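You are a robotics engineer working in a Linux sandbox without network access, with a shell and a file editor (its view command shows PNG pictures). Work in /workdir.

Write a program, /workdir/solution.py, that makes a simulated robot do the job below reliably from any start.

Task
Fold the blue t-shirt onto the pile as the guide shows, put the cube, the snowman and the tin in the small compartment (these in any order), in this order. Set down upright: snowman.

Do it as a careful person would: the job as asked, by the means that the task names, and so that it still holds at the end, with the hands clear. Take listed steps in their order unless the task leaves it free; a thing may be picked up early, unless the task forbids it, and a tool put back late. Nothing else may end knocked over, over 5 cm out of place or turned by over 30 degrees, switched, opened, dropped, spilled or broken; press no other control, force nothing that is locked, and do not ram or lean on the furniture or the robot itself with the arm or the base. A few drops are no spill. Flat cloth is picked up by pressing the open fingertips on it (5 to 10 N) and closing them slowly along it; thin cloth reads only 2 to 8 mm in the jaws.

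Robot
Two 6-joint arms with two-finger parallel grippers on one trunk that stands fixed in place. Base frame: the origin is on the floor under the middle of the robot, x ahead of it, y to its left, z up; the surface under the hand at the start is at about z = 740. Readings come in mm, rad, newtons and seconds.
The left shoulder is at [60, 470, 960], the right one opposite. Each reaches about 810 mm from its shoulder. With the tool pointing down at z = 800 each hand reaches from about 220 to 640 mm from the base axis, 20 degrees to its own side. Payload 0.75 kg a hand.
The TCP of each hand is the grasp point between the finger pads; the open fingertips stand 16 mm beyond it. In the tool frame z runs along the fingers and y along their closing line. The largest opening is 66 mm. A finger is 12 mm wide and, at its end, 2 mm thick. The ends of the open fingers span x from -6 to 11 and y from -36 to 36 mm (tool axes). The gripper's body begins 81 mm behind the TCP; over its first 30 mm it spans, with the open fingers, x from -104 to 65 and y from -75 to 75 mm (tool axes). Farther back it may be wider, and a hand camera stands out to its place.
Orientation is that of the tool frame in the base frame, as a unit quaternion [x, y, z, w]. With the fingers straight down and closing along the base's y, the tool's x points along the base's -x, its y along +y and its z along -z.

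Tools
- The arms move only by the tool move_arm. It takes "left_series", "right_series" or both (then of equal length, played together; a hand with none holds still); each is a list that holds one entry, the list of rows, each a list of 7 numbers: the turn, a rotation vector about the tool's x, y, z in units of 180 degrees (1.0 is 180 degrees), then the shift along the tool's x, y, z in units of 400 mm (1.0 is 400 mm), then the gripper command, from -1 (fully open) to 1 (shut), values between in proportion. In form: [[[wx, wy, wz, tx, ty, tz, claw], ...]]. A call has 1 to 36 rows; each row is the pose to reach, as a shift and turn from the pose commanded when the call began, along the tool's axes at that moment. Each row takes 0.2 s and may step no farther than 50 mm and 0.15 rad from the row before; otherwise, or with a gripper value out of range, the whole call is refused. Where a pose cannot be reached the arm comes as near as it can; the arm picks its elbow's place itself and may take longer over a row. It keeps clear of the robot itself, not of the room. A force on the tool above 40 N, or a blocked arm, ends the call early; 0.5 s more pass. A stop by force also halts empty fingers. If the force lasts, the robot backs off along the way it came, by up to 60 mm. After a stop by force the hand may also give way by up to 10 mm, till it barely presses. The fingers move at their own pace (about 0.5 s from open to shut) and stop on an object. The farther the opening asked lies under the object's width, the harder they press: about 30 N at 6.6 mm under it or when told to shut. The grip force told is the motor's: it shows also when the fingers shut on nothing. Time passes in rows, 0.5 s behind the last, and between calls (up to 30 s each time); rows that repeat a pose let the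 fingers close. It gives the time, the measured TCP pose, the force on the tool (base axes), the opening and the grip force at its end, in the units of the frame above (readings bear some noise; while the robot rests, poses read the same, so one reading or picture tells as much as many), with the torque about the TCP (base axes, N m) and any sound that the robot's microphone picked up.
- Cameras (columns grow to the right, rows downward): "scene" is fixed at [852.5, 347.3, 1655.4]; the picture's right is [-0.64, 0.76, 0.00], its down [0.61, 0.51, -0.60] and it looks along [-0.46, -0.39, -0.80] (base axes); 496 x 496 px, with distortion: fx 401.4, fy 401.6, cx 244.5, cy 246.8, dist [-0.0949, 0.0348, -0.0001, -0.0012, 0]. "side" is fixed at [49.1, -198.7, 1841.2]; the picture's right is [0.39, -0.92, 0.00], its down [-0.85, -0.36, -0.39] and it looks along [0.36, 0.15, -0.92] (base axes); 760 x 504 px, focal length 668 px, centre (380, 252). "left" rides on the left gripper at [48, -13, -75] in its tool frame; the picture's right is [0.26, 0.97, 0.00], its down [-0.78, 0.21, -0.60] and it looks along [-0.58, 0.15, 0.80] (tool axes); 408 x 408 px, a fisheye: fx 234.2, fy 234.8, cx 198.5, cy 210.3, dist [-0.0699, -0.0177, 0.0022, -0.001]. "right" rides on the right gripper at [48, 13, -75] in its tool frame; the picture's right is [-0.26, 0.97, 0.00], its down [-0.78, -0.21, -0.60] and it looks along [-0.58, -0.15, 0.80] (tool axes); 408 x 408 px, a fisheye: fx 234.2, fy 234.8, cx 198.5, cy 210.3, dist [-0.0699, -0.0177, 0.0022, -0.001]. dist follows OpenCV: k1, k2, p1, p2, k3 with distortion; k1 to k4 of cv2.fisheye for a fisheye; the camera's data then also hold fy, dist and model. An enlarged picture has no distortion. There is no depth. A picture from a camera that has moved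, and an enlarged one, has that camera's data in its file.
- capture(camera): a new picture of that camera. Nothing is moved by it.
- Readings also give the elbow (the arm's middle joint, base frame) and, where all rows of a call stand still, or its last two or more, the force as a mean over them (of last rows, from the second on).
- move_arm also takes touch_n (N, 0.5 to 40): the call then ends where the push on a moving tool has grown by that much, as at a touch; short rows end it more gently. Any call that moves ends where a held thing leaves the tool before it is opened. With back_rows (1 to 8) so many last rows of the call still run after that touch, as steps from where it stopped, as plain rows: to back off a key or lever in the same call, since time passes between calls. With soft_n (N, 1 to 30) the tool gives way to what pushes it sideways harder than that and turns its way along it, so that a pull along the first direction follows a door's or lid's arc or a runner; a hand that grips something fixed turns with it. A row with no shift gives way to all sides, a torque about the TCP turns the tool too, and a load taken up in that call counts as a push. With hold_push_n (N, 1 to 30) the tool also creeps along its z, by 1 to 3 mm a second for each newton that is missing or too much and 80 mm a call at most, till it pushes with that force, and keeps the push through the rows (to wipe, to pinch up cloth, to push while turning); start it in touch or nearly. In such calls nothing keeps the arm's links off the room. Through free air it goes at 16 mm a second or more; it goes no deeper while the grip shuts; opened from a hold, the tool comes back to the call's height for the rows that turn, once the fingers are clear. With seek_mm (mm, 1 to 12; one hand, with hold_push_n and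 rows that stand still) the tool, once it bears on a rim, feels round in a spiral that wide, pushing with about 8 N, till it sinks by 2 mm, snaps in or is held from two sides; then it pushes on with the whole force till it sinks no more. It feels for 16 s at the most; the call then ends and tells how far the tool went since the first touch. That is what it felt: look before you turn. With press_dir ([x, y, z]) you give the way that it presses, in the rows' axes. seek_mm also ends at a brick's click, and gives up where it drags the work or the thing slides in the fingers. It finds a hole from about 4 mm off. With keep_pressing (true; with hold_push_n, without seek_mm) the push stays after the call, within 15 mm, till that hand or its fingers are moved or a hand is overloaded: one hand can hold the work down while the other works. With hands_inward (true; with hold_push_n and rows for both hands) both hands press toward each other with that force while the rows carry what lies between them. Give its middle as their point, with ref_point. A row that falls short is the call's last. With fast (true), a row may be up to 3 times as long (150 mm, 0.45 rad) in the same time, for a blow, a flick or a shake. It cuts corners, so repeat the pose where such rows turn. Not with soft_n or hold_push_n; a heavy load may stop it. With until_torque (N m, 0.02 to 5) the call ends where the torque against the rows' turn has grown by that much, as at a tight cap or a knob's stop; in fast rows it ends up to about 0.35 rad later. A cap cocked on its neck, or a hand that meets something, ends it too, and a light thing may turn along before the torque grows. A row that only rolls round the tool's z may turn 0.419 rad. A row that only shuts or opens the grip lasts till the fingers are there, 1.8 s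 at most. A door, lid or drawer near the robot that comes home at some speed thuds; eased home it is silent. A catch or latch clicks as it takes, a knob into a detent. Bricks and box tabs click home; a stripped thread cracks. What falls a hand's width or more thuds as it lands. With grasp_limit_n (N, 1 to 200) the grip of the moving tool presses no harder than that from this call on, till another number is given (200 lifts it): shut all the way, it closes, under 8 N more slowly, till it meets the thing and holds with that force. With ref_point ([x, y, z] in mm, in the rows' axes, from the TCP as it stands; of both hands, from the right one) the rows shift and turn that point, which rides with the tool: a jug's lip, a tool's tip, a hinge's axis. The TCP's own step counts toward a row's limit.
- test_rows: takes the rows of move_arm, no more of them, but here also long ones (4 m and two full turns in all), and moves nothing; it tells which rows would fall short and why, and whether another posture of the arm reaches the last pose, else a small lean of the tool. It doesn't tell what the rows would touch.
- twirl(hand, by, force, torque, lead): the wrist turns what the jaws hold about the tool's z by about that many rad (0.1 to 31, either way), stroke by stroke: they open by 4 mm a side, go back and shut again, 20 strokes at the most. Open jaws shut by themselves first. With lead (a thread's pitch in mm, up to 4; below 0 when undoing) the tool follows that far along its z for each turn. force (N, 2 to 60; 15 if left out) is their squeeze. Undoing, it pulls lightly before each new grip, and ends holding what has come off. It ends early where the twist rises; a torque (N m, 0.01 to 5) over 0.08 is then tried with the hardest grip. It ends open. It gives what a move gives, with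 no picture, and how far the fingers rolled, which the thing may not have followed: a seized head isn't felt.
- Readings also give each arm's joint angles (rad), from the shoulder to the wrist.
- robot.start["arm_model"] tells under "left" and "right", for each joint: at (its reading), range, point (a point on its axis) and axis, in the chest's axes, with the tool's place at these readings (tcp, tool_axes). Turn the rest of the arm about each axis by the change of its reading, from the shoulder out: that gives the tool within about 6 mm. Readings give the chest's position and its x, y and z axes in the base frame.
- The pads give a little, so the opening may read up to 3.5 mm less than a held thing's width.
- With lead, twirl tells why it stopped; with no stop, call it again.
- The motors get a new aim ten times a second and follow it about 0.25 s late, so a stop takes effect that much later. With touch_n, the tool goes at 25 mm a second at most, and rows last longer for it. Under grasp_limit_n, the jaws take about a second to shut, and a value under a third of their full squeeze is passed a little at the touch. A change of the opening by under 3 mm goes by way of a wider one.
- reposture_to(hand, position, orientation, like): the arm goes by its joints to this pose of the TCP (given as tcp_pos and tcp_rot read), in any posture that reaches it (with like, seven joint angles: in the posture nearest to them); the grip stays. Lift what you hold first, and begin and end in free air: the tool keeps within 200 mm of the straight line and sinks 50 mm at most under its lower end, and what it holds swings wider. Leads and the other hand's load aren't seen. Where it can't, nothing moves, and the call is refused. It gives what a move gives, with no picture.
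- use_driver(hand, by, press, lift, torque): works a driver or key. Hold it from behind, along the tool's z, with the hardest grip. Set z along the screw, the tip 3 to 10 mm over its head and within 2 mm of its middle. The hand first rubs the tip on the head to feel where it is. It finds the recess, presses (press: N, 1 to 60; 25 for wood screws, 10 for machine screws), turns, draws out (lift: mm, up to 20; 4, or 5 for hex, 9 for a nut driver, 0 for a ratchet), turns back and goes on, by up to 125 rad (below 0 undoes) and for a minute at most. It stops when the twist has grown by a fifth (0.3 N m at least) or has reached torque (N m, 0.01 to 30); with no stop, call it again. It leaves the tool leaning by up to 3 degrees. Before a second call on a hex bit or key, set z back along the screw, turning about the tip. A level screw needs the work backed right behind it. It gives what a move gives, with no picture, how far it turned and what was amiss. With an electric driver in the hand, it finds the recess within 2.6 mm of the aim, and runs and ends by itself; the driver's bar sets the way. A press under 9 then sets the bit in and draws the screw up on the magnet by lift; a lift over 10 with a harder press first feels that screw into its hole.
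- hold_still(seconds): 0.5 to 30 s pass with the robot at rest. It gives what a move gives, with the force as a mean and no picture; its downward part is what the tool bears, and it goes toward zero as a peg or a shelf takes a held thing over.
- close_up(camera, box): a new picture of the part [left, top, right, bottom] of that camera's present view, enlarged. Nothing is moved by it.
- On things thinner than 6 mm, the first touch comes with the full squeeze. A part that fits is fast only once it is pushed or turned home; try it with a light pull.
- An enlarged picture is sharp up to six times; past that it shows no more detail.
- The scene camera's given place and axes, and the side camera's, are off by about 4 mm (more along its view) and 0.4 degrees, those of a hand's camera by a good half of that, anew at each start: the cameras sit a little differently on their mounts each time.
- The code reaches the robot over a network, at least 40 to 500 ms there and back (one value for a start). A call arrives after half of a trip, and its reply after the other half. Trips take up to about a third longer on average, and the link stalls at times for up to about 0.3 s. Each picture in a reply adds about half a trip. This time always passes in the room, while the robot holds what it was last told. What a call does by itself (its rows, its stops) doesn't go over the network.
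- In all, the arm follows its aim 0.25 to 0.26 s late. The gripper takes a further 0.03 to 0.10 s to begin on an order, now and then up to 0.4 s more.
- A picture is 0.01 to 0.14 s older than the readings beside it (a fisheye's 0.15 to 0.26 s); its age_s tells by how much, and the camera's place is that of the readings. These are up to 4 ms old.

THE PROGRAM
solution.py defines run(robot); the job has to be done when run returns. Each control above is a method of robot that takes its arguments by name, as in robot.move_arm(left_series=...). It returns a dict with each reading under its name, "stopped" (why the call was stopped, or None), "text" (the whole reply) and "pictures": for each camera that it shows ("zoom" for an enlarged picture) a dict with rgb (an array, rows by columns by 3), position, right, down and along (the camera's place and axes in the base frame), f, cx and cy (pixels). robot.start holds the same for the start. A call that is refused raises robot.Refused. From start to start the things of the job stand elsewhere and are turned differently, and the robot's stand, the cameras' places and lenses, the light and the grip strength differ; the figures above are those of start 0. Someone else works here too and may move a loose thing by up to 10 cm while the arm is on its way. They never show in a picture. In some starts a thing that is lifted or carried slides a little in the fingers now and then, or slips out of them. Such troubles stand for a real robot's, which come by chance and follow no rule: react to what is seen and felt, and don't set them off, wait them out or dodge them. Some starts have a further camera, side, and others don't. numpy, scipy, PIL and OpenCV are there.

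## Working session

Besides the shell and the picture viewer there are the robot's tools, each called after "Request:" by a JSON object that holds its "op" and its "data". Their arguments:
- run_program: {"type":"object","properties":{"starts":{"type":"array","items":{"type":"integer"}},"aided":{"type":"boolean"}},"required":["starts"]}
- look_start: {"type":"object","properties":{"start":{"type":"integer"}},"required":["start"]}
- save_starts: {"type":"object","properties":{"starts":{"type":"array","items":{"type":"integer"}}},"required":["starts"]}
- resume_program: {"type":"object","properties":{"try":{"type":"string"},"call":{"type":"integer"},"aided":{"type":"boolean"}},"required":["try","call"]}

Start 0 reads:
time_s: 0.0
left_tcp_pos: [308.7, 174.1, 1061.0]
left_tcp_rot: [0.001, 1.0, 0.009, -0.007]
left_wrist_force: [0.5, -0.6, 0.7]
left_ft_torque: [0.02, -0.03, 0.0]
left_opening: 65.9
left_grasp_force: 0.1
left_joint angles: [0.871, 0.106, 0.0, 1.436, 0.0, 1.621, 0.869]
left_elbow: [117.9, 400.0, 1252.0]
right_tcp_pos: [334.4, -110.8, 1006.7]
right_tcp_rot: [-0.004, 1.0, -0.008, -0.007]
right_wrist_force: [0.1, 0.4, -1.1]
right_ft_torque: [0.0, -0.03, -0.02]
right_opening: 65.9
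right_grasp_force: 0.1
right_joint angles: [0.918, 0.34, 0.0, 1.286, 0.002, 1.536, 0.911]
right_elbow: [155.0, -346.0, 1223.0]
chest position: [0.0, -0.0, 960.1]
chest axes: [[1.0, 0.0004, 0.0], [-0.0004, 1.0, 0.0], [0.0, 0.0, 1.0]]
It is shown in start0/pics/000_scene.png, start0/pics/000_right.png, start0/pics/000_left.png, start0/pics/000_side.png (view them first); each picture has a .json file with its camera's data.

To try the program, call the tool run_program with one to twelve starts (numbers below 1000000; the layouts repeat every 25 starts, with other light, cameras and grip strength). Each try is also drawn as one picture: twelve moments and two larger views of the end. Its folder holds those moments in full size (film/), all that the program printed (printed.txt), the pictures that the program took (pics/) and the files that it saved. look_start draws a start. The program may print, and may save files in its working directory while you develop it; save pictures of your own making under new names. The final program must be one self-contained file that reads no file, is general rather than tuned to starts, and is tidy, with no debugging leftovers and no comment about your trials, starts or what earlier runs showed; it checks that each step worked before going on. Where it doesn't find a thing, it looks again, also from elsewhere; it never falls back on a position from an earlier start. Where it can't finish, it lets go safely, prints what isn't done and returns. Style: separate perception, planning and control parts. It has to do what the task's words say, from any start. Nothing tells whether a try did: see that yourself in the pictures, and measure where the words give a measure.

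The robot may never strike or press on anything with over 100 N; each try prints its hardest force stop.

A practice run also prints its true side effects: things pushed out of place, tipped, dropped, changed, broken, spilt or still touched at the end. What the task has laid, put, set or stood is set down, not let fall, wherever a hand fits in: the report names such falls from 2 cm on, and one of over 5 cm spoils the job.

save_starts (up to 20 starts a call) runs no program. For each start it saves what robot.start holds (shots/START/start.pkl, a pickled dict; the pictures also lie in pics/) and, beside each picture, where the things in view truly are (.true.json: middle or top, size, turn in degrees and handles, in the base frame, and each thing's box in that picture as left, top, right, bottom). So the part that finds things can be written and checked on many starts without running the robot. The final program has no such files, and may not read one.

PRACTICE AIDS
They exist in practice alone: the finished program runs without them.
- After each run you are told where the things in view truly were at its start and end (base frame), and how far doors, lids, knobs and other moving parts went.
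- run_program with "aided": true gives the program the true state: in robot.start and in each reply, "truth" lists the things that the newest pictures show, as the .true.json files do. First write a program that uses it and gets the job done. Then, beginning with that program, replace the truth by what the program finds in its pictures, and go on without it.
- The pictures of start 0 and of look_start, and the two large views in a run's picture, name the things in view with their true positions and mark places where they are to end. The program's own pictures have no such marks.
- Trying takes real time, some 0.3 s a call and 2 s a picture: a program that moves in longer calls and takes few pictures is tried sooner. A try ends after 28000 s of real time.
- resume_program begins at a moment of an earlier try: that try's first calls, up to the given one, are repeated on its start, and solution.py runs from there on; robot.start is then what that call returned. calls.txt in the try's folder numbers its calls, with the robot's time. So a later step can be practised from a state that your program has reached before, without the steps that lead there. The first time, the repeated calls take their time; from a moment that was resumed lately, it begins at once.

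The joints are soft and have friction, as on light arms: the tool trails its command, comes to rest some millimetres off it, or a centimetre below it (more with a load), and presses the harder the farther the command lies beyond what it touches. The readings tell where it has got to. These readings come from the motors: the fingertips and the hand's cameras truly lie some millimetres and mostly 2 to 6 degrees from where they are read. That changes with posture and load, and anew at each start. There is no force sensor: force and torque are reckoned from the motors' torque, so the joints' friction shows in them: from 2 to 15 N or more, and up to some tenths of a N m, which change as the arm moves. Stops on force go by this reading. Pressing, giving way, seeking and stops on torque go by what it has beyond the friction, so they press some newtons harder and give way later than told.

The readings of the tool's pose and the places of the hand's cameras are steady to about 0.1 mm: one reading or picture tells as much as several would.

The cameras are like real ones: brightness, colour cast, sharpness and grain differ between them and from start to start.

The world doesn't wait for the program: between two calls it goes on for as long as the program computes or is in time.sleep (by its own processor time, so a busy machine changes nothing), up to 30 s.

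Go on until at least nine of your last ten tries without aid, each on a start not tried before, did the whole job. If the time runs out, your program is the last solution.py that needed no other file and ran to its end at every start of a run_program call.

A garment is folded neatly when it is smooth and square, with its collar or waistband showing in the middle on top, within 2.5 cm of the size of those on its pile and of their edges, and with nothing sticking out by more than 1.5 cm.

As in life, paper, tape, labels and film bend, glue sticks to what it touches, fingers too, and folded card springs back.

```bash
cd /workdir; ls -laR . | head -60; cat start0/pics/*.json; nproc; free -g; python3 -c "import numpy, scipy, cv2, PIL; print(numpy.__version__, scipy.__version__, cv2.__version__, PIL.__version__)"; pip list 2>/dev/null
```

```text
.:
total 16
drwxr-xr-x  4 agent agent 4096 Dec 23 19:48 .
drwxr-xr-x 22 root  root  4096 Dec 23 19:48 ..
drwxr-xr-x  2 agent agent 4096 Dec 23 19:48 pics
drwxr-xr-x  3 agent agent 4096 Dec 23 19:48 start0

./pics:
total 8
drwxr-xr-x 2 agent agent 4096 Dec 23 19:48 .
drwxr-xr-x 4 agent agent 4096 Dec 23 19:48 ..

./start0:
total 12
drwxr-xr-x 3 agent agent 4096 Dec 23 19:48 .
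drwxr-xr-x 4 agent agent 4096 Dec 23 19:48 ..
drwxr-xr-x 2 agent agent 4096 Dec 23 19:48 pics

./start0/pics:
total 1348
drwxr-xr-x 2 agent agent   4096 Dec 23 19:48 .
drwxr-xr-x 3 agent agent   4096 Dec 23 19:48 ..
-rw-r--r-- 1 agent agent    271 Jan  1  1970 000_left.json
-rw-r--r-- 1 agent agent 229770 Jan  1  1970 000_left.png
-rw-r--r-- 1 agent agent    274 Jan  1  1970 000_right.json
-rw-r--r-- 1 agent agent 204606 Jan  1  1970 000_right.png
-rw-r--r-- 1 agent agent    276 Jan  1  1970 000_scene.json
-rw-r--r-- 1 agent agent 333422 Jan  1  1970 000_scene.png
-rw-r--r-- 1 agent agent    196 Jan  1  1970 000_side.json
-rw-r--r-- 1 agent agent 580971 Jan  1  1970 000_side.png
{"position": [262.3, 162.0, 1136.9], "right": [-0.2527, 0.9674, 0.0197], "down": [0.784, 0.1928, 0.5901], "along": [0.567, 0.1645, -0.8071], "f": 234.2, "cx": 198.5, "cy": 210.3, "fy": 234.8, "dist": [-0.0699, -0.0177, 0.0022, -0.001], "model": "fisheye", "age_s": 0.189}{"position": [286.6, -98.1, 1081.2], "right": [0.2506, 0.9679, -0.0173], "down": [0.784, -0.1924, 0.5902], "along": [0.5679, -0.1615, -0.8071], "f": 234.2, "cx": 198.5, "cy": 210.3, "fy": 234.8, "dist": [-0.0699, -0.0177, 0.0022, -0.001], "model": "fisheye", "age_s": 0.193}{"position": [852.5, 347.3, 1655.4], "right": [-0.6446, 0.7646, 0.0], "down": [0.6104, 0.5146, -0.6022], "along": [-0.4604, -0.3882, -0.7983], "f": 401.4, "cx": 244.5, "cy": 246.8, "fy": 401.6, "dist": [-0.0949, 0.0348, -0.0001, -0.0012, 0], "model": "radial", "age_s": 0.027}{"position": [49.1, -198.7, 1841.2], "right": [0.3909, -0.9204, 0.0], "down": [-0.8485, -0.3604, -0.3876], "along": [0.3568, 0.1515, -0.9218], "f": 668.4, "cx": 380.0, "cy": 252.0, "age_s": 0.032}2
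               total        used        free      shared  buff/cache   available
Mem:               3           0           3           0           0           3
Swap:              0           0           0
2.3.5 1.16.1 4.12.0 12.3.0
```

View /workdir/start0/pics/000_scene.png

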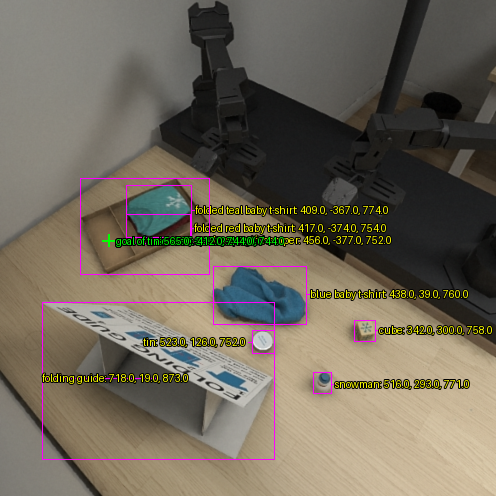

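View /workdir/start0/pics/000_side.png

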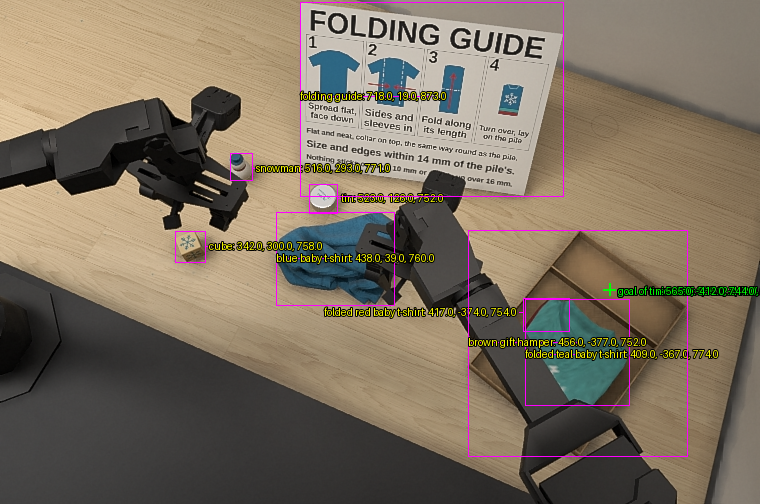

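View /workdir/start0/pics/000_left.png

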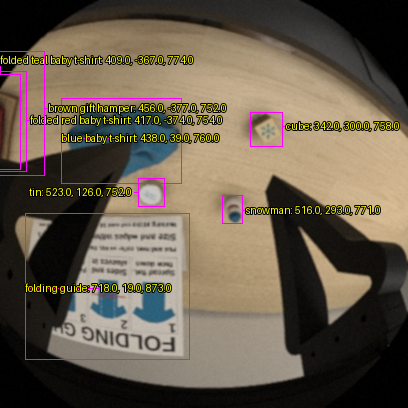

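View /workdir/start0/pics/000_right.png

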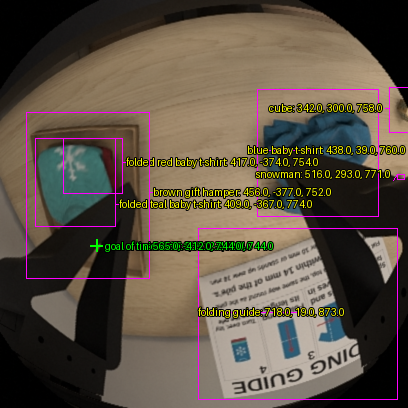

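Request:
{"op": "save_starts", "data": {"starts": [0,1,2,3,4,5,6,7,8,9,10,11]}}

```text
shots/0: start.pkl, pics/000_scene.true.json, pics/000_right.true.json, pics/000_left.true.json, pics/000_side.true.json
shots/1: start.pkl, pics/000_scene.true.json, pics/000_right.true.json, pics/000_left.true.json, pics/000_side.true.json
shots/2: start.pkl, pics/000_scene.true.json, pics/000_right.true.json, pics/000_left.true.json, pics/000_side.true.json
shots/3: start.pkl, pics/000_scene.true.json, pics/000_right.true.json, pics/000_left.true.json, pics/000_side.true.json
shots/4: start.pkl, pics/000_scene.true.json, pics/000_right.true.json, pics/000_left.true.json, pics/000_side.true.json
shots/5: start.pkl, pics/000_scene.true.json, pics/000_right.true.json, pics/000_left.true.json, pics/000_side.true.json
shots/6: start.pkl, pics/000_scene.true.json, pics/000_right.true.json, pics/000_left.true.json, pics/000_side.true.json
shots/7: start.pkl, pics/000_scene.true.json, pics/000_right.true.json, pics/000_left.true.json, pics/000_side.true.json
shots/8: start.pkl, pics/000_scene.true.json, pics/000_right.true.json, pics/000_left.true.json, pics/000_side.true.json
shots/9: start.pkl, pics/000_scene.true.json, pics/000_right.true.json, pics/000_left.true.json, pics/000_side.true.json
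shots/10: start.pkl, pics/000_scene.true.json, pics/000_right.true.json, pics/000_left.true.json, pics/000_side.true.json
shots/11: start.pkl, pics/000_scene.true.json, pics/000_right.true.json, pics/000_left.true.json, pics/000_side.true.json
```

```bash
cd /workdir; ls -R shots/0; cat shots/0/pics/000_scene.true.json; python3 -c "
import pickle
d=pickle.load(open('shots/0/start.pkl','rb'))
for k,v in d.items():
    if k=='pictures':
        for c,p in v.items(): print(c,{a:(b.shape if a=='rgb' else b) for a,b in p.items()})
    else: print(k,':',v)
"; which gcc g++ cc; python3 --version; python3 -c "import matplotlib"; python3 -c "import mujoco"; python3 -c "import numba"; python3 -c "import torch"; python3 -c "import skimage"
```

```text
shots/0:
pics
start.pkl

shots/0/pics:
000_left.json
000_left.png
000_left.true.json
000_right.json
000_right.png
000_right.true.json
000_scene.json
000_scene.png
000_scene.true.json
000_side.json
000_side.png
000_side.true.json
{"time_s": 0.0, "things": [{"name": "blue baby t-shirt", "centre": [438.0, 39.0, 760.0], "corners": [[373.0, 142.0, 761.0], [377.0, -41.0, 742.0], [506.0, -51.0, 762.0], [429.0, 155.0, 751.0]], "top_z": 795.0, "own_corners": [[389.0, 40.0, 741.0], [419.0, 50.0, 742.0], [369.0, 41.0, 743.0], [488.0, 3.0, 741.0]], "lies_open": 0.28, "neck": [416.0, 105.0, 742.0], "box": [213, 266, 306, 324]}, {"name": "cube", "centre": [342.0, 300.0, 758.0], "size": [36.0, 36.0, 36.0], "yaw": 49.0, "tilt": 0, "foot_top_z": [740.0, 776.0], "box": [354, 320, 375, 341]}, {"name": "small compartment", "top": [565.0, -412.0, 744.0], "size": [208.0, 82.0], "yaw": -108.0}, {"name": "snowman", "centre": [516.0, 293.0, 771.0], "size": [40.0, 40.0, 62.0], "yaw": -76.0, "tilt": 0, "foot_top_z": [740.0, 802.0], "box": [313, 372, 331, 393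]}, {"name": "tin", "centre": [523.0, 126.0, 752.0], "size": [50.0, 50.0, 24.0], "yaw": 71.0, "tilt": 0, "foot_top_z": [740.0, 764.0], "box": [252, 330, 274, 353]}, {"name": "folded teal baby t-shirt", "centre": [409.0, -367.0, 774.0], "size": [163.0, 178.0, 20.0], "yaw": -106.0, "tilt": 0, "foot_top_z": [764.0, 784.0], "box": [126, 185, 191, 237]}, {"name": "folded red baby t-shirt", "centre": [417.0, -374.0, 754.0], "size": [163.0, 178.0, 20.0], "yaw": -109.0, "tilt": 0, "foot_top_z": [742.0, 766.0], "box": [126, 214, 190, 243]}, {"name": "brown gift hamper", "centre": [456.0, -377.0, 752.0], "size": [220.0, 320.0, 24.0], "yaw": -108.0, "tilt": 0, "foot_top_z": [740.0, 764.0], "box": [80, 178, 209, 274]}, {"name": "folding guide", "centre": [718.0, 19.0, 873.0], "size": [420.0, 193.0, 265.0], "yaw": -76.0, "tilt": 0, "foot_top_z": [740.0, 1005.0], "box": [42, 302, 274, 459]}]}stopped : None
text : time_s: 0.0
left_tcp_pos: [308.7, 174.1, 1061.0]
left_tcp_rot: [0.001, 1.0, 0.009, -0.007]
left_wrist_force: [0.5, -0.6, 0.7]
left_ft_torque: [0.02, -0.03, 0.0]
left_opening: 65.9
left_grasp_force: 0.1
left_joint angles: [0.871, 0.106, 0.0, 1.436, 0.0, 1.621, 0.869]
left_elbow: [117.9, 400.0, 1252.0]
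right_tcp_pos: [334.4, -110.8, 1006.7]
right_tcp_rot: [-0.004, 1.0, -0.008, -0.007]
right_wrist_force: [0.1, 0.4, -1.1]
right_ft_torque: [0.0, -0.03, -0.02]
right_opening: 65.9
right_grasp_force: 0.1
right_joint angles: [0.918, 0.34, 0.0, 1.286, 0.002, 1.536, 0.911]
right_elbow: [155.0, -346.0, 1223.0]
chest position: [0.0, -0.0, 960.1]
chest axes: [[1.0, 0.0004, 0.0], [-0.0004, 1.0, 0.0], [0.0, 0.0, 1.0]]
time_s : 0.0
left_tcp_pos : [308.7, 174.1, 1061.0]
left_tcp_rot : [0.001, 1.0, 0.009, -0.007]
left_wrist_force : [0.5, -0.6, 0.7]
left_ft_torque : [0.02, -0.03, 0.0]
left_opening : 65.9
left_grasp_force : 0.1
left_joint angles : [0.871, 0.106, 0.0, 1.436, 0.0, 1.621, 0.869]
left_elbow : [117.9, 400.0, 1252.0]
right_tcp_pos : [334.4, -110.8, 1006.7]
right_tcp_rot : [-0.004, 1.0, -0.008, -0.007]
right_wrist_force : [0.1, 0.4, -1.1]
right_ft_torque : [0.0, -0.03, -0.02]
right_opening : 65.9
right_grasp_force : 0.1
right_joint angles : [0.918, 0.34, 0.0, 1.286, 0.002, 1.536, 0.911]
right_elbow : [155.0, -346.0, 1223.0]
chest position : [0.0, -0.0, 960.1]
chest axes : [[1.0, 0.0004, 0.0], [-0.0004, 1.0, 0.0], [0.0, 0.0, 1.0]]
scene {'position': array([ 852.5,  347.3, 1655.4]), 'right': array([-0.6446,  0.7646,  0.    ]), 'down': array([ 0.6104,  0.5146, -0.6022]), 'along': array([-0.4604, -0.3882, -0.7983]), 'f': 401.4, 'cx': 244.5, 'cy': 246.8, 'fy': 401.6, 'dist': array([-0.0949,  0.0348, -0.0001, -0.0012,  0.    ]), 'model': 'radial', 'age_s': 0.027, 'rgb': (496, 496, 3)}
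right {'position': array([ 286.6,  -98.1, 1081.2]), 'right': array([ 0.2506,  0.9679, -0.0173]), 'down': array([ 0.784 , -0.1924,  0.5902]), 'along': array([ 0.5679, -0.1615, -0.8071]), 'f': 234.2, 'cx': 198.5, 'cy': 210.3, 'fy': 234.8, 'dist': array([-0.0699, -0.0177,  0.0022, -0.001 ]), 'model': 'fisheye', 'age_s': 0.193, 'rgb': (408, 408, 3)}
left {'position': array([ 262.3,  162. , 1136.9]), 'right': array([-0.2527,  0.9674,  0.0197]), 'down': array([0.784 , 0.1928, 0.5901]), 'along': array([ 0.567 ,  0.1645, -0.8071]), 'f': 234.2, 'cx': 198.5, 'cy': 210.3, 'fy': 234.8, 'dist': array([-0.0699, -0.0177,  0.0022, -0.001 ]), 'model': 'fisheye', 'age_s': 0.189, 'rgb': (408, 408, 3)}
side {'position': array([  49.1, -198.7, 1841.2]), 'right': array([ 0.3909, -0.9204,  0.    ]), 'down': array([-0.8485, -0.3604, -0.3876]), 'along': array([ 0.3568,  0.1515, -0.9218]), 'f': 668.4, 'cx': 380.0, 'cy': 252.0, 'age_s': 0.032, 'rgb': (504, 760, 3)}
arm_model : {'left': {'at': [0.87179, 0.10647, 0.0, 1.43571, 0.00035, 1.62159, 0.8683], 'range': [[-3.05433, 3.05433], [-1.81514, 1.22173], [0.0, 0.0], [0.03491, 3.10669], [-3.05433, 3.05433], [-1.8326, 2.19911], [-3.05433, 3.05433]], 'point': [[60.0, 470.0, -48.0], [60.0, 470.0, 0.0], [60.0, 470.0, 0.0], [118.6, 400.3, 292.0], [247.3, 247.2, 297.7], [311.6, 170.7, 300.6], [310.1, 172.5, 195.9]], 'axis': [[0.0, 0.0, -1.0], [0.7655, 0.6435, 0.0], [0.0, 0.0, 0.0], [0.7655, 0.6435, 0.0], [-0.6432, 0.7652, -0.0287], [0.7655, 0.6435, -0.0004], [0.0145, -0.0166, 0.9998]], 'slides': [False, False, False, False, False, False, False], 'tcp': [308.7, 174.1, 100.9], 'tool_axes': [[-0.9999, 0.0026, 0.0138], [0.0028, 0.9999, 0.0166], [-0.0137, 0.0166, -0.9998]]}, 'right': {'at': [0.91769, 0.33999, 0.0, 1.28648, 0.00175, 1.53554, 0.91054], 'range': [[-3.05433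, 3.05433], [-1.81514, 1.22173], [0.0, 0.0], [0.03491, 3.10669], [-3.05433, 3.05433], [-1.8326, 2.19911], [-3.05433, 3.05433]], 'point': [[60.0, -470.0, -48.1], [60.0, -470.0, 0.0], [60.0, -470.0, 0.0], [154.9, -345.9, 263.0], [276.3, -187.4, 251.8], [336.9, -108.1, 246.3], [335.5, -109.7, 141.5]], 'axis': [[0.0, 0.0, 1.0], [-0.7942, 0.6077, 0.0], [0.0, 0.0, 0.0], [-0.7942, 0.6077, 0.0], [0.6067, 0.793, -0.0557], [-0.7941, 0.6077, 0.0018], [-0.0139, -0.0152, -0.9998]], 'slides': [False, False, False, False, False, False, False], 'tcp': [334.2, -111.1, 46.6], 'tool_axes': [[-0.9999, -0.0061, 0.0132], [-0.0063, 0.9999, -0.0151], [-0.0131, -0.0152, -0.9998]]}}
Python 3.13.15which: no gcc in (/usr/local/sbin:/usr/local/bin:/usr/sbin:/usr/bin:/sbin:/bin)
which: no g++ in (/usr/local/sbin:/usr/local/bin:/usr/sbin:/usr/bin:/sbin:/bin)
which: no cc in (/usr/local/sbin:/usr/local/bin:/usr/sbin:/usr/bin:/sbin:/bin)
Traceback (most recent call last):
  File "<string>", line 1, in <module>
    import matplotlib
ModuleNotFoundError: No module named 'matplotlib'
Traceback (most recent call last):
  File "<string>", line 1, in <module>
    import numba
ModuleNotFoundError: No module named 'numba'
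Traceback (most recent call last):
  File "<string>", line 1, in <module>
    import torch
ModuleNotFoundError: No module named 'torch'
Traceback (most recent call last):
  File "<string>", line 1, in <module>
    import skimage
ModuleNotFoundError: No module named 'skimage'
```

Request:
{"op": "save_starts", "data": {"starts": [12,13,14,15,16,17,18,19,20,21,22,23,24]}}

```text
shots/12: start.pkl, pics/000_scene.true.json, pics/000_right.true.json, pics/000_left.true.json, pics/000_side.true.json
shots/13: start.pkl, pics/000_scene.true.json, pics/000_right.true.json, pics/000_left.true.json, pics/000_side.true.json
shots/14: start.pkl, pics/000_scene.true.json, pics/000_right.true.json, pics/000_left.true.json, pics/000_side.true.json
shots/15: start.pkl, pics/000_scene.true.json, pics/000_right.true.json, pics/000_left.true.json, pics/000_side.true.json
shots/16: start.pkl, pics/000_scene.true.json, pics/000_right.true.json, pics/000_left.true.json, pics/000_side.true.json
shots/17: start.pkl, pics/000_scene.true.json, pics/000_right.true.json, pics/000_left.true.json, pics/000_side.true.json
shots/18: start.pkl, pics/000_scene.true.json, pics/000_right.true.json, pics/000_left.true.json, pics/000_side.true.json
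shots/19: start.pkl, pics/000_scene.true.json, pics/000_right.true.json, pics/000_left.true.json, pics/000_side.true.json
shots/20: start.pkl, pics/000_scene.true.json, pics/000_right.true.json, pics/000_left.true.json, pics/000_side.true.json
shots/21: start.pkl, pics/000_scene.true.json, pics/000_right.true.json, pics/000_left.true.json, pics/000_side.true.json
shots/22: start.pkl, pics/000_scene.true.json, pics/000_right.true.json, pics/000_left.true.json, pics/000_side.true.json
shots/23: start.pkl, pics/000_scene.true.json, pics/000_right.true.json, pics/000_left.true.json, pics/000_side.true.json
shots/24: start.pkl, pics/000_scene.true.json, pics/000_right.true.json, pics/000_left.true.json, pics/000_side.true.json
```

```bash
cd /workdir; mkdir -p dev tmp; cat > dev/overview.py <<'E'
import pickle, json, numpy as np, cv2, glob
ims=[]
for s in range(25):
    d=pickle.load(open(f'shots/{s}/start.pkl','rb'))
    P=d['pictures']
    T={}
    for f in glob.glob(f'shots/{s}/pics/*.true.json'):
        for t in json.load(open(f))['things']: T[t['name']]=t
    p=P['scene']
    print('==',s,list(P), 'scene',p['position'],p['rgb'].shape,round(p['f']), 'side', (P['side']['position'],P['side']['rgb'].shape,P['side']['f']) if 'side' in P else None, 'sh',d['arm_model']['left']['point'][1],d['chest position'], d['left_tcp_pos'], d['right_tcp_pos'])
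    for n,t in T.items(): print('   ',n,t.get('centre',t.get('top')),t.get('size'),t.get('yaw'),t.get('foot_top_z',t.get('top_z')),t.get('lies_open',''))
    im=cv2.resize(p['rgb'],(496,496)).copy()
    cv2.putText(im,str(s),(10,30),0,1,(255,255,0),2)
    ims.append(im)
for k in range(0,24,12):
    g=np.vstack([np.hstack(ims[k+i*4:k+i*4+4]) for i in range(3)])
    cv2.imwrite(f'tmp/ov{k}.png',g[...,::-1])
E
python3 dev/overview.py
```

```text
== 0 ['scene', 'right', 'left', 'side'] scene [ 852.5  347.3 1655.4] (496, 496, 3) 401 side (array([  49.1, -198.7, 1841.2]), (504, 760, 3), 668.4) sh [60.0, 470.0, 0.0] [0.0, -0.0, 960.1] [308.7, 174.1, 1061.0] [334.4, -110.8, 1006.7]
    blue baby t-shirt [438.0, 39.0, 760.0] None None 795.0 0.28
    cube [342.0, 300.0, 758.0] [36.0, 36.0, 36.0] 49.0 [740.0, 776.0] 
    small compartment [565.0, -412.0, 744.0] [208.0, 82.0] -108.0 None 
    snowman [516.0, 293.0, 771.0] [40.0, 40.0, 62.0] -76.0 [740.0, 802.0] 
    tin [523.0, 126.0, 752.0] [50.0, 50.0, 24.0] 71.0 [740.0, 764.0] 
    folded teal baby t-shirt [409.0, -367.0, 774.0] [163.0, 178.0, 20.0] -106.0 [764.0, 784.0] 
    folded red baby t-shirt [417.0, -374.0, 754.0] [163.0, 178.0, 20.0] -109.0 [742.0, 766.0] 
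    brown gift hamper [456.0, -377.0, 752.0] [220.0, 320.0, 24.0] -108.0 [740.0, 764.0] 
    folding guide [718.0, 19.0, 873.0] [420.0, 193.0, 265.0] -76.0 [740.0, 1005.0] 
== 1 ['scene', 'right', 'left', 'side'] scene [ 406.9  722.6 1474.5] (496, 496, 3) 444 side (array([ 365.4, 1348.2, 1886.2]), (504, 760, 3), 692.4) sh [60.0, 470.0, 0.0] [0.1, 0.0, 959.9] [335.6, 111.0, 1020.6] [317.2, -155.8, 1018.9]
    blue baby t-shirt [435.0, -105.0, 760.0] None None 795.0 0.29
    cube [404.0, 295.0, 758.0] [36.0, 36.0, 36.0] 91.0 [740.0, 776.0] 
    small compartment [601.0, -447.0, 744.0] [208.0, 82.0] -116.0 None 
    snowman [294.0, 238.0, 771.0] [40.0, 40.0, 62.0] -119.0 [740.0, 802.0] 
    tin [444.0, 97.0, 752.0] [50.0, 50.0, 24.0] 144.0 [740.0, 764.0] 
    folded teal baby t-shirt [453.0, -381.0, 774.0] [163.0, 178.0, 20.0] -114.0 [764.0, 784.0] 
    folded red baby t-shirt [461.0, -384.0, 754.0] [163.0, 178.0, 20.0] -117.0 [742.0, 766.0] 
    brown gift hamper [499.0, -397.0, 752.0] [220.0, 320.0, 24.0] -116.0 [740.0, 764.0] 
== 2 ['scene', 'right', 'left', 'side'] scene [ 729.4 1013.  1507.1] (496, 496, 3) 453 side (array([-308.5, 1511.9, 1856.5]), (504, 760, 3), 692.4) sh [60.0, 470.0, 0.0] [-0.3, -0.2, 960.1] [329.3, 713.6, 1048.0] [273.6, -93.1, 1055.6]
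    blue baby t-shirt [510.0, -116.0, 760.0] None None 795.0 0.28
    cube [433.0, 159.0, 758.0] [36.0, 36.0, 36.0] 166.0 [740.0, 776.0] 
    small compartment [606.0, -390.0, 744.0] [208.0, 82.0] -88.0 None 
    snowman [462.0, 319.0, 771.0] [40.0, 40.0, 62.0] 121.0 [740.0, 802.0] 
    tin [561.0, 71.0, 752.0] [50.0, 50.0, 24.0] 70.0 [740.0, 764.0] 
== 3 ['scene', 'right', 'left', 'side'] scene [  10.9 1052.5 1547.2] (496, 496, 3) 603 side (array([ 754.7,  711.5, 1381.6]), (504, 760, 3), 681.5) sh [60.0, 470.0, 0.0] [0.0, 0.0, 960.0] [343.5, 237.6, 1033.2] [344.8, -71.8, 993.8]
    blue baby t-shirt [404.0, -33.0, 760.0] None None 795.0 0.28
    cube [403.0, 265.0, 758.0] [36.0, 36.0, 36.0] 93.0 [740.0, 776.0] 
    small compartment [555.0, -360.0, 744.0] [208.0, 82.0] -85.0 None 
    snowman [402.0, 355.0, 771.0] [40.0, 40.0, 62.0] 91.0 [740.0, 802.0] 
    tin [314.0, 231.0, 752.0] [50.0, 50.0, 24.0] 147.0 [740.0, 764.0] 
    folded teal baby t-shirt [393.0, -378.0, 774.0] [163.0, 178.0, 20.0] -84.0 [764.0, 784.0] 
    folded red baby t-shirt [403.0, -371.0, 754.0] [163.0, 178.0, 20.0] -87.0 [742.0, 766.0] 
    brown gift hamper [441.0, -369.0, 752.0] [220.0, 320.0, 24.0] -85.0 [740.0, 764.0] 
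    folding guide [758.0, -106.0, 873.0] [420.0, 193.0, 265.0] -98.0 [740.0, 1005.0] 
== 4 ['scene', 'right', 'left', 'side'] scene [-211.9  324.1 1376.7] (496, 496, 3) 422 side (array([ 267.6,  711. , 1376.7]), (504, 760, 3), 569.4) sh [60.0, 470.0, 0.0] [0.0, -0.0, 960.1] [330.3, 124.3, 999.2] [331.5, -120.9, 1031.6]
    blue baby t-shirt [531.0, -68.0, 760.0] None None 795.0 0.28
    cube [463.0, 177.0, 758.0] [36.0, 36.0, 36.0] -109.0 [740.0, 776.0] 
    small compartment [596.0, -361.0, 744.0] [208.0, 82.0] -82.0 None 
    snowman [352.0, 106.0, 771.0] [40.0, 40.0, 62.0] -91.0 [740.0, 802.0] 
    tin [580.0, 320.0, 752.0] [50.0, 50.0, 24.0] -5.0 [740.0, 764.0] 
    folded teal baby t-shirt [436.0, -388.0, 774.0] [163.0, 178.0, 20.0] -81.0 [764.0, 784.0] 
    folded red baby t-shirt [445.0, -378.0, 754.0] [163.0, 178.0, 20.0] -83.0 [742.0, 766.0] 
    brown gift hamper [483.0, -377.0, 752.0] [220.0, 320.0, 24.0] -82.0 [740.0, 764.0] 
== 5 ['scene', 'right', 'left', 'side'] scene [  97.7  462.9 1743.7] (496, 496, 3) 500 side (array([ 929.1,  -14.3, 1743.6]), (504, 760, 3), 633.9) sh [60.0, 470.0, 0.0] [-0.1, -0.1, 959.8] [367.0, 199.8, 1038.2] [340.5, -90.7, 1030.5]
    blue baby t-shirt [485.0, -51.0, 760.0] None None 795.0 0.28
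    cube [298.0, 136.0, 758.0] [36.0, 36.0, 36.0] 11.0 [740.0, 776.0] 
    small compartment [580.0, -379.0, 744.0] [208.0, 82.0] -80.0 None 
    snowman [566.0, 354.0, 771.0] [40.0, 40.0, 62.0] 39.0 [740.0, 802.0] 
    tin [531.0, 209.0, 752.0] [50.0, 50.0, 24.0] -26.0 [740.0, 764.0] 
    folded teal baby t-shirt [421.0, -413.0, 774.0] [163.0, 178.0, 20.0] -79.0 [764.0, 784.0] 
    folded red baby t-shirt [430.0, -401.0, 754.0] [163.0, 178.0, 20.0] -81.0 [742.0, 766.0] 
    brown gift hamper [468.0, -399.0, 752.0] [220.0, 320.0, 24.0] -80.0 [740.0, 764.0] 
== 6 ['scene', 'right', 'left', 'side'] scene [ 873.7 -572.3 1646.1] (496, 496, 3) 438 side (array([-104.7,  469. , 1105.7]), (504, 760, 3), 692.4) sh [60.0, 470.0, 0.0] [-0.1, -0.1, 960.0] [326.4, 135.5, 1012.4] [371.2, -189.8, 1024.5]
    blue baby t-shirt [514.0, -40.0, 760.0] None None 795.0 0.28
    cube [564.0, 110.0, 758.0] [36.0, 36.0, 36.0] 4.0 [740.0, 776.0] 
    small compartment [580.0, -464.0, 744.0] [208.0, 82.0] -86.0 None 
    snowman [416.0, 139.0, 771.0] [40.0, 40.0, 62.0] -87.0 [740.0, 802.0] 
    tin [500.0, 186.0, 752.0] [50.0, 50.0, 24.0] -116.0 [740.0, 764.0] 
    folded teal baby t-shirt [418.0, -481.0, 774.0] [163.0, 178.0, 20.0] -85.0 [764.0, 784.0] 
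    folded red baby t-shirt [428.0, -474.0, 754.0] [163.0, 178.0, 20.0] -87.0 [742.0, 766.0] 
    brown gift hamper [466.0, -473.0, 752.0] [220.0, 320.0, 24.0] -86.0 [740.0, 764.0] 
== 7 ['scene', 'right', 'left', 'side'] scene [ 597.7  547.5 1525.5] (496, 496, 3) 448 side (array([ 118.9, -408. , 2098.2]), (504, 760, 3), 692.4) sh [60.0, 470.0, 0.0] [-0.0, 0.0, 960.0] [368.5, 197.8, 1027.0] [332.0, -119.4, 1042.9]
    blue baby t-shirt [577.0, -95.0, 760.0] None None 795.0 0.28
    cube [657.0, 213.0, 758.0] [36.0, 36.0, 36.0] 25.0 [740.0, 776.0] 
    small compartment [617.0, -368.0, 744.0] [208.0, 82.0] -70.0 None 
    snowman [512.0, 175.0, 771.0] [40.0, 40.0, 62.0] -138.0 [740.0, 802.0] 
    tin [431.0, 135.0, 752.0] [50.0, 50.0, 24.0] 32.0 [740.0, 764.0] 
    folded teal baby t-shirt [467.0, -429.0, 774.0] [163.0, 178.0, 20.0] -68.0 [764.0, 784.0] 
    folded red baby t-shirt [473.0, -417.0, 754.0] [163.0, 178.0, 20.0] -71.0 [742.0, 766.0] 
== 8 ['scene', 'right', 'left', 'side'] scene [-176.6  930.6 1890.5] (496, 496, 3) 584 side (array([ 248. , 1009. , 1471.2]), (504, 760, 3), 692.4) sh [60.0, 470.0, 0.0] [-0.0, -0.1, 960.1] [344.9, 690.9, 960.6] [351.4, -226.1, 1059.0]
    blue baby t-shirt [637.0, -142.0, 760.0] None None 795.0 0.28
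    cube [547.0, 265.0, 758.0] [36.0, 36.0, 36.0] 72.0 [740.0, 776.0] 
    small compartment [657.0, -464.0, 744.0] [208.0, 82.0] -86.0 None 
    snowman [501.0, 137.0, 771.0] [40.0, 40.0, 62.0] -139.0 [740.0, 802.0] 
    tin [619.0, 44.0, 752.0] [50.0, 50.0, 24.0] 60.0 [740.0, 764.0] 
    folded teal baby t-shirt [496.0, -480.0, 774.0] [163.0, 178.0, 20.0] -85.0 [764.0, 784.0] 
    folded red baby t-shirt [505.0, -474.0, 754.0] [163.0, 178.0, 20.0] -87.0 [742.0, 766.0] 
    brown gift hamper [543.0, -472.0, 752.0] [220.0, 320.0, 24.0] -86.0 [740.0, 764.0] 
== 9 ['scene', 'right', 'left', 'side'] scene [ 240.5  981.9 1596. ] (496, 496, 3) 603 side (array([ 850.5,  476.3, 1559. ]), (504, 760, 3), 616.0) sh [60.0, 470.0, 0.0] [-0.0, -0.0, 959.8] [326.8, 134.6, 1051.5] [329.5, -126.7, 1014.8]
    blue baby t-shirt [491.0, -120.0, 760.0] None None 795.0 0.28
    cube [445.0, 156.0, 758.0] [36.0, 36.0, 36.0] -149.0 [740.0, 776.0] 
    small compartment [546.0, -454.0, 744.0] [208.0, 82.0] -88.0 None 
    snowman [395.0, 307.0, 771.0] [40.0, 40.0, 62.0] 127.0 [740.0, 802.0] 
    tin [602.0, 177.0, 752.0] [50.0, 50.0, 24.0] -142.0 [740.0, 764.0] 
    folded teal baby t-shirt [384.0, -465.0, 774.0] [163.0, 178.0, 20.0] -87.0 [764.0, 784.0] 
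    folded red baby t-shirt [393.0, -460.0, 754.0] [163.0, 178.0, 20.0] -89.0 [742.0, 766.0] 
    brown gift hamper [432.0, -458.0, 752.0] [220.0, 320.0, 24.0] -88.0 [740.0, 764.0] 
== 10 ['scene', 'right', 'left', 'side'] scene [-286.1  606.  1649.5] (496, 496, 3) 363 side (array([ 852.7, -613.8, 1649.4]), (504, 760, 3), 444.0) sh [60.0, 470.0, 0.0] [0.0, 0.0, 959.9] [325.7, 715.6, 994.0] [318.8, -152.7, 1065.6]
    blue baby t-shirt [427.0, -124.0, 760.0] None None 795.0 0.28
    cube [530.0, 238.0, 758.0] [36.0, 36.0, 36.0] 173.0 [740.0, 776.0] 
    small compartment [573.0, -389.0, 744.0] [208.0, 82.0] -94.0 None 
    snowman [594.0, 25.0, 771.0] [40.0, 40.0, 62.0] -3.0 [740.0, 802.0] 
    tin [321.0, 318.0, 752.0] [50.0, 50.0, 24.0] -135.0 [740.0, 764.0] 
    folded teal baby t-shirt [411.0, -383.0, 774.0] [163.0, 178.0, 20.0] -93.0 [764.0, 784.0] 
    folded red baby t-shirt [419.0, -383.0, 754.0] [163.0, 178.0, 20.0] -95.0 [742.0, 766.0] 
    brown gift hamper [459.0, -381.0, 752.0] [220.0, 320.0, 24.0] -94.0 [740.0, 764.0] 
== 11 ['scene', 'right', 'left', 'side'] scene [ 209.5  637.1 1527.3] (496, 496, 3) 504 side (array([ 845.8,  293.6, 1654.7]), (504, 760, 3), 618.3) sh [60.0, 470.0, 0.0] [0.1, 0.0, 960.0] [317.0, 157.3, 1072.0] [334.2, -112.9, 1019.0]
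    blue baby t-shirt [391.0, -52.0, 760.0] None None 795.0 0.28
    cube [342.0, 267.0, 758.0] [36.0, 36.0, 36.0] -87.0 [740.0, 776.0] 
    small compartment [623.0, -281.0, 744.0] [208.0, 82.0] -86.0 None 
    snowman [344.0, 181.0, 771.0] [40.0, 40.0, 62.0] -175.0 [740.0, 802.0] 
    tin [524.0, 141.0, 752.0] [50.0, 50.0, 24.0] 18.0 [740.0, 764.0] 
    folded teal baby t-shirt [462.0, -298.0, 774.0] [163.0, 178.0, 20.0] -84.0 [764.0, 784.0] 
    folded red baby t-shirt [472.0, -291.0, 754.0] [163.0, 178.0, 20.0] -87.0 [742.0, 766.0] 
    brown gift hamper [510.0, -289.0, 752.0] [220.0, 320.0, 24.0] -86.0 [740.0, 764.0] 
== 12 ['scene', 'right', 'left', 'side'] scene [ 467.4  773.7 1405.3] (496, 496, 3) 472 side (array([ 100.5,  -53.8, 1831.7]), (504, 760, 3), 692.4) sh [60.0, 470.0, 0.0] [-0.0, -0.1, 960.0] [417.0, 266.2, 1009.9] [336.7, -105.5, 1039.4]
    blue baby t-shirt [576.0, -44.0, 760.0] None None 795.0 0.28
    cube [621.0, 335.0, 758.0] [36.0, 36.0, 36.0] -12.0 [740.0, 776.0] 
    small compartment [659.0, -415.0, 744.0] [208.0, 82.0] -102.0 None 
    snowman [479.0, 160.0, 771.0] [40.0, 40.0, 62.0] -13.0 [740.0, 802.0] 
    tin [457.0, 302.0, 752.0] [50.0, 50.0, 24.0] -6.0 [740.0, 764.0] 
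    folded teal baby t-shirt [499.0, -385.0, 774.0] [163.0, 178.0, 20.0] -101.0 [764.0, 784.0] 
    folded red baby t-shirt [507.0, -391.0, 754.0] [163.0, 178.0, 20.0] -104.0 [742.0, 766.0] 
== 13 ['scene', 'right', 'left', 'side'] scene [ 115.2  941.3 1616.6] (496, 496, 3) 418 side (array([ 894.4, 1195.7, 1832.6]), (504, 760, 3), 692.4) sh [60.0, 470.0, 0.0] [-0.1, -0.2, 960.0] [301.7, 738.5, 986.6] [340.1, -91.3, 998.6]
    blue baby t-shirt [391.0, -77.0, 760.0] None None 795.0 0.28
    cube [518.0, 152.0, 758.0] [36.0, 36.0, 36.0] 46.0 [740.0, 776.0] 
    small compartment [570.0, -380.0, 744.0] [208.0, 82.0] -77.0 None 
    snowman [620.0, 350.0, 771.0] [40.0, 40.0, 62.0] -109.0 [740.0, 802.0] 
    tin [419.0, 248.0, 752.0] [50.0, 50.0, 24.0] 137.0 [740.0, 764.0] 
    folded teal baby t-shirt [413.0, -421.0, 774.0] [163.0, 178.0, 20.0] -76.0 [764.0, 784.0] 
    folded red baby t-shirt [421.0, -409.0, 754.0] [163.0, 178.0, 20.0] -79.0 [742.0, 766.0] 
    brown gift hamper [459.0, -405.0, 752.0] [220.0, 320.0, 24.0] -77.0 [740.0, 764.0] 
== 14 ['scene', 'right', 'left', 'side'] scene [ 630.9  585.4 1574.8] (496, 496, 3) 400 side (array([ 189.3, -153.5, 1906.5]), (504, 760, 3), 639.2) sh [60.0, 470.0, 0.0] [0.1, 0.0, 960.1] [331.7, 122.6, 1052.1] [310.2, -169.2, 1079.2]
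    blue baby t-shirt [437.0, -101.0, 760.0] None None 795.0 0.28
    cube [354.0, 255.0, 758.0] [36.0, 36.0, 36.0] -95.0 [740.0, 776.0] 
    small compartment [664.0, -466.0, 744.0] [208.0, 82.0] -80.0 None 
    snowman [292.0, 80.0, 771.0] [40.0, 40.0, 62.0] -59.0 [740.0, 802.0] 
    tin [566.0, 189.0, 752.0] [50.0, 50.0, 24.0] -115.0 [740.0, 764.0] 
== 15 ['scene', 'right', 'left', 'side'] scene [ 822.8  999.9 1480.8] (496, 496, 3) 431 side (array([-6.0000e-01,  1.4280e+02,  1.9768e+03]), (504, 760, 3), 569.2) sh [60.0, 470.0, 0.0] [0.0, -0.0, 959.9] [320.6, 719.4, 949.8] [327.6, -132.2, 1057.6]
    blue baby t-shirt [476.0, -65.0, 760.0] None None 795.0 0.28
    cube [486.0, 120.0, 758.0] [36.0, 36.0, 36.0] -27.0 [740.0, 776.0] 
    small compartment [580.0, -395.0, 744.0] [208.0, 82.0] -98.0 None 
    snowman [576.0, 121.0, 771.0] [40.0, 40.0, 62.0] -39.0 [740.0, 802.0] 
    tin [356.0, 293.0, 752.0] [50.0, 50.0, 24.0] 89.0 [740.0, 764.0] 
    folded teal baby t-shirt [419.0, -377.0, 774.0] [163.0, 178.0, 20.0] -97.0 [764.0, 784.0] 
    folded red baby t-shirt [427.0, -380.0, 754.0] [163.0, 178.0, 20.0] -100.0 [742.0, 766.0] 
    brown gift hamper [468.0, -379.0, 752.0] [220.0, 320.0, 24.0] -98.0 [740.0, 764.0] 
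== 16 ['scene', 'right', 'left', 'side'] scene [ 843.5  405.  1488.5] (496, 496, 3) 398 side (array([ 273.1, -177.9, 1826.4]), (504, 760, 3), 583.3) sh [60.0, 470.0, 0.0] [-0.0, -0.0, 960.0] [345.0, 73.0, 959.3] [352.2, -224.4, 1020.6]
    blue baby t-shirt [493.0, -101.0, 760.0] None None 795.0 0.28
    cube [282.0, 168.0, 758.0] [36.0, 36.0, 36.0] -54.0 [740.0, 776.0] 
    small compartment [583.0, -357.0, 744.0] [208.0, 82.0] -80.0 None 
    snowman [314.0, 95.0, 771.0] [40.0, 40.0, 62.0] 157.0 [740.0, 802.0] 
    tin [318.0, -21.0, 752.0] [50.0, 50.0, 24.0] 170.0 [740.0, 764.0] 
    folded teal baby t-shirt [424.0, -391.0, 774.0] [163.0, 178.0, 20.0] -79.0 [764.0, 784.0] 
    folded red baby t-shirt [433.0, -379.0, 754.0] [163.0, 178.0, 20.0] -81.0 [742.0, 766.0] 
    brown gift hamper [471.0, -377.0, 752.0] [220.0, 320.0, 24.0] -80.0 [740.0, 764.0] 
== 17 ['scene', 'right', 'left', 'side'] scene [ 874.1  314.5 1631.1] (496, 496, 3) 436 side (array([ 252.8, -421.3, 1806.4]), (504, 760, 3), 599.4) sh [60.0, 470.0, 0.0] [0.1, -0.1, 960.1] [320.0, 150.2, 1037.8] [334.9, -111.9, 1027.9]
    blue baby t-shirt [454.0, -122.0, 760.0] None None 795.0 0.28
    cube [345.0, 152.0, 758.0] [36.0, 36.0, 36.0] 119.0 [740.0, 776.0] 
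    small compartment [569.0, -382.0, 744.0] [208.0, 82.0] -82.0 None 
    snowman [279.0, 281.0, 771.0] [40.0, 40.0, 62.0] -122.0 [740.0, 802.0] 
    tin [460.0, 188.0, 752.0] [50.0, 50.0, 24.0] -59.0 [740.0, 764.0] 
    folded teal baby t-shirt [409.0, -409.0, 774.0] [163.0, 178.0, 20.0] -81.0 [764.0, 784.0] 
    folded red baby t-shirt [418.0, -399.0, 754.0] [163.0, 178.0, 20.0] -83.0 [742.0, 766.0] 
    brown gift hamper [456.0, -397.0, 752.0] [220.0, 320.0, 24.0] -82.0 [740.0, 764.0] 
== 18 ['scene', 'right', 'left', 'side'] scene [ -47.2 -595.4 1687.8] (496, 496, 3) 392 side (array([ 808.9,  167.8, 1687.6]), (504, 760, 3), 559.4) sh [60.0, 470.0, 0.0] [0.0, 0.0, 960.0] [342.6, 86.4, 1040.9] [423.5, -292.7, 1012.8]
    blue baby t-shirt [415.0, -122.0, 760.0] None None 795.0 0.28
    cube [301.0, -15.0, 758.0] [36.0, 36.0, 36.0] -137.0 [740.0, 776.0] 
    small compartment [553.0, -501.0, 744.0] [208.0, 82.0] -112.0 None 
    snowman [425.0, 164.0, 771.0] [40.0, 40.0, 62.0] -175.0 [740.0, 802.0] 
    tin [493.0, 85.0, 752.0] [50.0, 50.0, 24.0] -63.0 [740.0, 764.0] 
    folded teal baby t-shirt [400.0, -446.0, 774.0] [163.0, 178.0, 20.0] -110.0 [764.0, 784.0] 
    folded red baby t-shirt [408.0, -451.0, 754.0] [163.0, 178.0, 20.0] -113.0 [742.0, 766.0] 
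    brown gift hamper [447.0, -459.0, 752.0] [220.0, 320.0, 24.0] -112.0 [740.0, 764.0] 
    folding guide [783.0, -121.0, 873.0] [420.0, 193.0, 265.0] -99.0 [740.0, 1005.0] 
== 19 ['scene', 'right', 'left', 'side'] scene [ 437.4  888.8 1770.1] (496, 496, 3) 603 side (array([ -18. , -507.3, 1770. ]), (504, 760, 3), 692.4) sh [60.0, 470.0, 0.0] [-0.1, -0.1, 960.0] [287.6, 751.4, 991.8] [338.8, -95.9, 1003.0]
    blue baby t-shirt [360.0, 12.0, 760.0] None None 795.0 0.28
    cube [404.0, 313.0, 758.0] [36.0, 36.0, 36.0] 111.0 [740.0, 776.0] 
    small compartment [541.0, -352.0, 744.0] [208.0, 82.0] -97.0 None 
    snowman [572.0, 273.0, 771.0] [40.0, 40.0, 62.0] -85.0 [740.0, 802.0] 
    tin [317.0, 142.0, 752.0] [50.0, 50.0, 24.0] 122.0 [740.0, 764.0] 
    folded teal baby t-shirt [379.0, -337.0, 774.0] [163.0, 178.0, 20.0] -96.0 [764.0, 784.0] 
    folded red baby t-shirt [388.0, -340.0, 754.0] [163.0, 178.0, 20.0] -98.0 [742.0, 766.0] 
    brown gift hamper [428.0, -338.0, 752.0] [220.0, 320.0, 24.0] -97.0 [740.0, 764.0] 
    folding guide [722.0, -98.0, 873.0] [420.0, 193.0, 265.0] -87.0 [740.0, 1005.0] 
== 20 ['scene', 'right', 'left', 'side'] scene [ 538.5  735.  1501.6] (496, 496, 3) 438 side (array([ 150.4,  -62.5, 1897.5]), (504, 760, 3), 629.5) sh [60.0, 470.0, 0.0] [-0.0, 0.1, 960.0] [353.3, 224.9, 1076.6] [392.6, -138.7, 960.3]
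    blue baby t-shirt [393.0, -76.0, 760.0] None None 795.0 0.28
    cube [380.0, 339.0, 758.0] [36.0, 36.0, 36.0] -122.0 [740.0, 776.0] 
    small compartment [647.0, -418.0, 744.0] [208.0, 82.0] -94.0 None 
    snowman [547.0, 331.0, 771.0] [40.0, 40.0, 62.0] 51.0 [740.0, 802.0] 
    tin [518.0, 245.0, 752.0] [50.0, 50.0, 24.0] -132.0 [740.0, 764.0] 
    folded teal baby t-shirt [484.0, -412.0, 774.0] [163.0, 178.0, 20.0] -93.0 [764.0, 784.0] 
    folded red baby t-shirt [493.0, -412.0, 754.0] [163.0, 178.0, 20.0] -96.0 [742.0, 766.0] 
    brown gift hamper [533.0, -410.0, 752.0] [220.0, 320.0, 24.0] -94.0 [740.0, 764.0] 
    folding guide [750.0, 15.0, 873.0] [420.0, 193.0, 265.0] -93.0 [740.0, 1005.0] 
== 21 ['scene', 'right', 'left', 'side'] scene [ 750.2  580.  1542.7] (496, 496, 3) 442 side (array([ 389.4, -351.9, 1791.6]), (504, 760, 3), 528.3) sh [60.0, 470.0, 0.0] [0.1, 0.0, 960.2] [303.1, 183.8, 1068.6] [343.6, -73.8, 960.2]
    blue baby t-shirt [389.0, -43.0, 760.0] None None 795.0 0.28
    cube [561.0, 304.0, 758.0] [36.0, 36.0, 36.0] -175.0 [740.0, 776.0] 
    small compartment [620.0, -287.0, 744.0] [208.0, 82.0] -69.0 None 
    snowman [325.0, 228.0, 771.0] [40.0, 40.0, 62.0] 10.0 [740.0, 802.0] 
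    tin [344.0, 148.0, 752.0] [50.0, 50.0, 24.0] 173.0 [740.0, 764.0] 
    folded teal baby t-shirt [471.0, -350.0, 774.0] [163.0, 178.0, 20.0] -68.0 [764.0, 784.0] 
    folded red baby t-shirt [477.0, -338.0, 754.0] [163.0, 178.0, 20.0] -70.0 [742.0, 766.0] 
    brown gift hamper [514.0, -328.0, 752.0] [220.0, 320.0, 24.0] -69.0 [740.0, 764.0] 
== 22 ['scene', 'right', 'left', 'side'] scene [ 806.5  752.3 1938.9] (496, 496, 3) 554 side (array([-309.5,  813.3, 2232.8]), (504, 760, 3), 692.4) sh [60.0, 470.0, 0.0] [0.0, -0.0, 960.0] [342.5, 240.3, 1089.8] [282.7, -54.1, 1011.3]
    blue baby t-shirt [345.0, -30.0, 760.0] None None 795.0 0.28
    cube [456.0, 418.0, 758.0] [36.0, 36.0, 36.0] -3.0 [740.0, 776.0] 
    small compartment [563.0, -358.0, 744.0] [208.0, 82.0] -75.0 None 
    snowman [324.0, 251.0, 771.0] [40.0, 40.0, 62.0] 14.0 [740.0, 802.0] 
    tin [450.0, 270.0, 752.0] [50.0, 50.0, 24.0] 132.0 [740.0, 764.0] 
== 23 ['scene', 'right', 'left', 'side'] scene [ 799.2  522.6 1475.5] (496, 496, 3) 529 side (array([ 200.3,  244.5, 2056.8]), (504, 760, 3), 692.4) sh [60.0, 470.0, 0.0] [-0.0, 0.0, 960.1] [379.5, 174.6, 989.4] [362.6, -207.1, 1052.5]
    blue baby t-shirt [462.0, -92.0, 760.0] None None 795.0 0.28
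    cube [621.0, 65.0, 758.0] [36.0, 36.0, 36.0] 58.0 [740.0, 776.0] 
    small compartment [619.0, -377.0, 744.0] [208.0, 82.0] -87.0 None 
    snowman [470.0, 228.0, 771.0] [40.0, 40.0, 62.0] -61.0 [740.0, 802.0] 
    tin [542.0, 105.0, 752.0] [50.0, 50.0, 24.0] 13.0 [740.0, 764.0] 
    folded teal baby t-shirt [458.0, -391.0, 774.0] [163.0, 178.0, 20.0] -85.0 [764.0, 784.0] 
    folded red baby t-shirt [467.0, -385.0, 754.0] [163.0, 178.0, 20.0] -88.0 [742.0, 766.0] 
    brown gift hamper [505.0, -383.0, 752.0] [220.0, 320.0, 24.0] -87.0 [740.0, 764.0] 
== 24 ['scene', 'right', 'left', 'side'] scene [ 667.4  792.3 1402. ] (496, 496, 3) 414 side (array([-118. ,  975.4, 1575.2]), (504, 760, 3), 692.4) sh [60.0, 470.0, 0.0] [-0.1, -0.1, 960.0] [399.3, 315.3, 999.2] [349.1, -34.2, 959.1]
    blue baby t-shirt [503.0, -9.0, 760.0] None None 795.0 0.28
    cube [408.0, 302.0, 758.0] [36.0, 36.0, 36.0] 107.0 [740.0, 776.0] 
    small compartment [558.0, -346.0, 744.0] [208.0, 82.0] -109.0 None 
    snowman [467.0, 260.0, 771.0] [40.0, 40.0, 62.0] 90.0 [740.0, 802.0] 
    tin [465.0, 392.0, 752.0] [50.0, 50.0, 24.0] -69.0 [740.0, 764.0] 
    folded teal baby t-shirt [402.0, -299.0, 774.0] [163.0, 178.0, 20.0] -107.0 [764.0, 784.0] 
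    folded red baby t-shirt [411.0, -305.0, 754.0] [163.0, 178.0, 20.0] -110.0 [742.0, 766.0] 
    brown gift hamper [450.0, -310.0, 752.0] [220.0, 320.0, 24.0] -109.0 [740.0, 764.0] 
```

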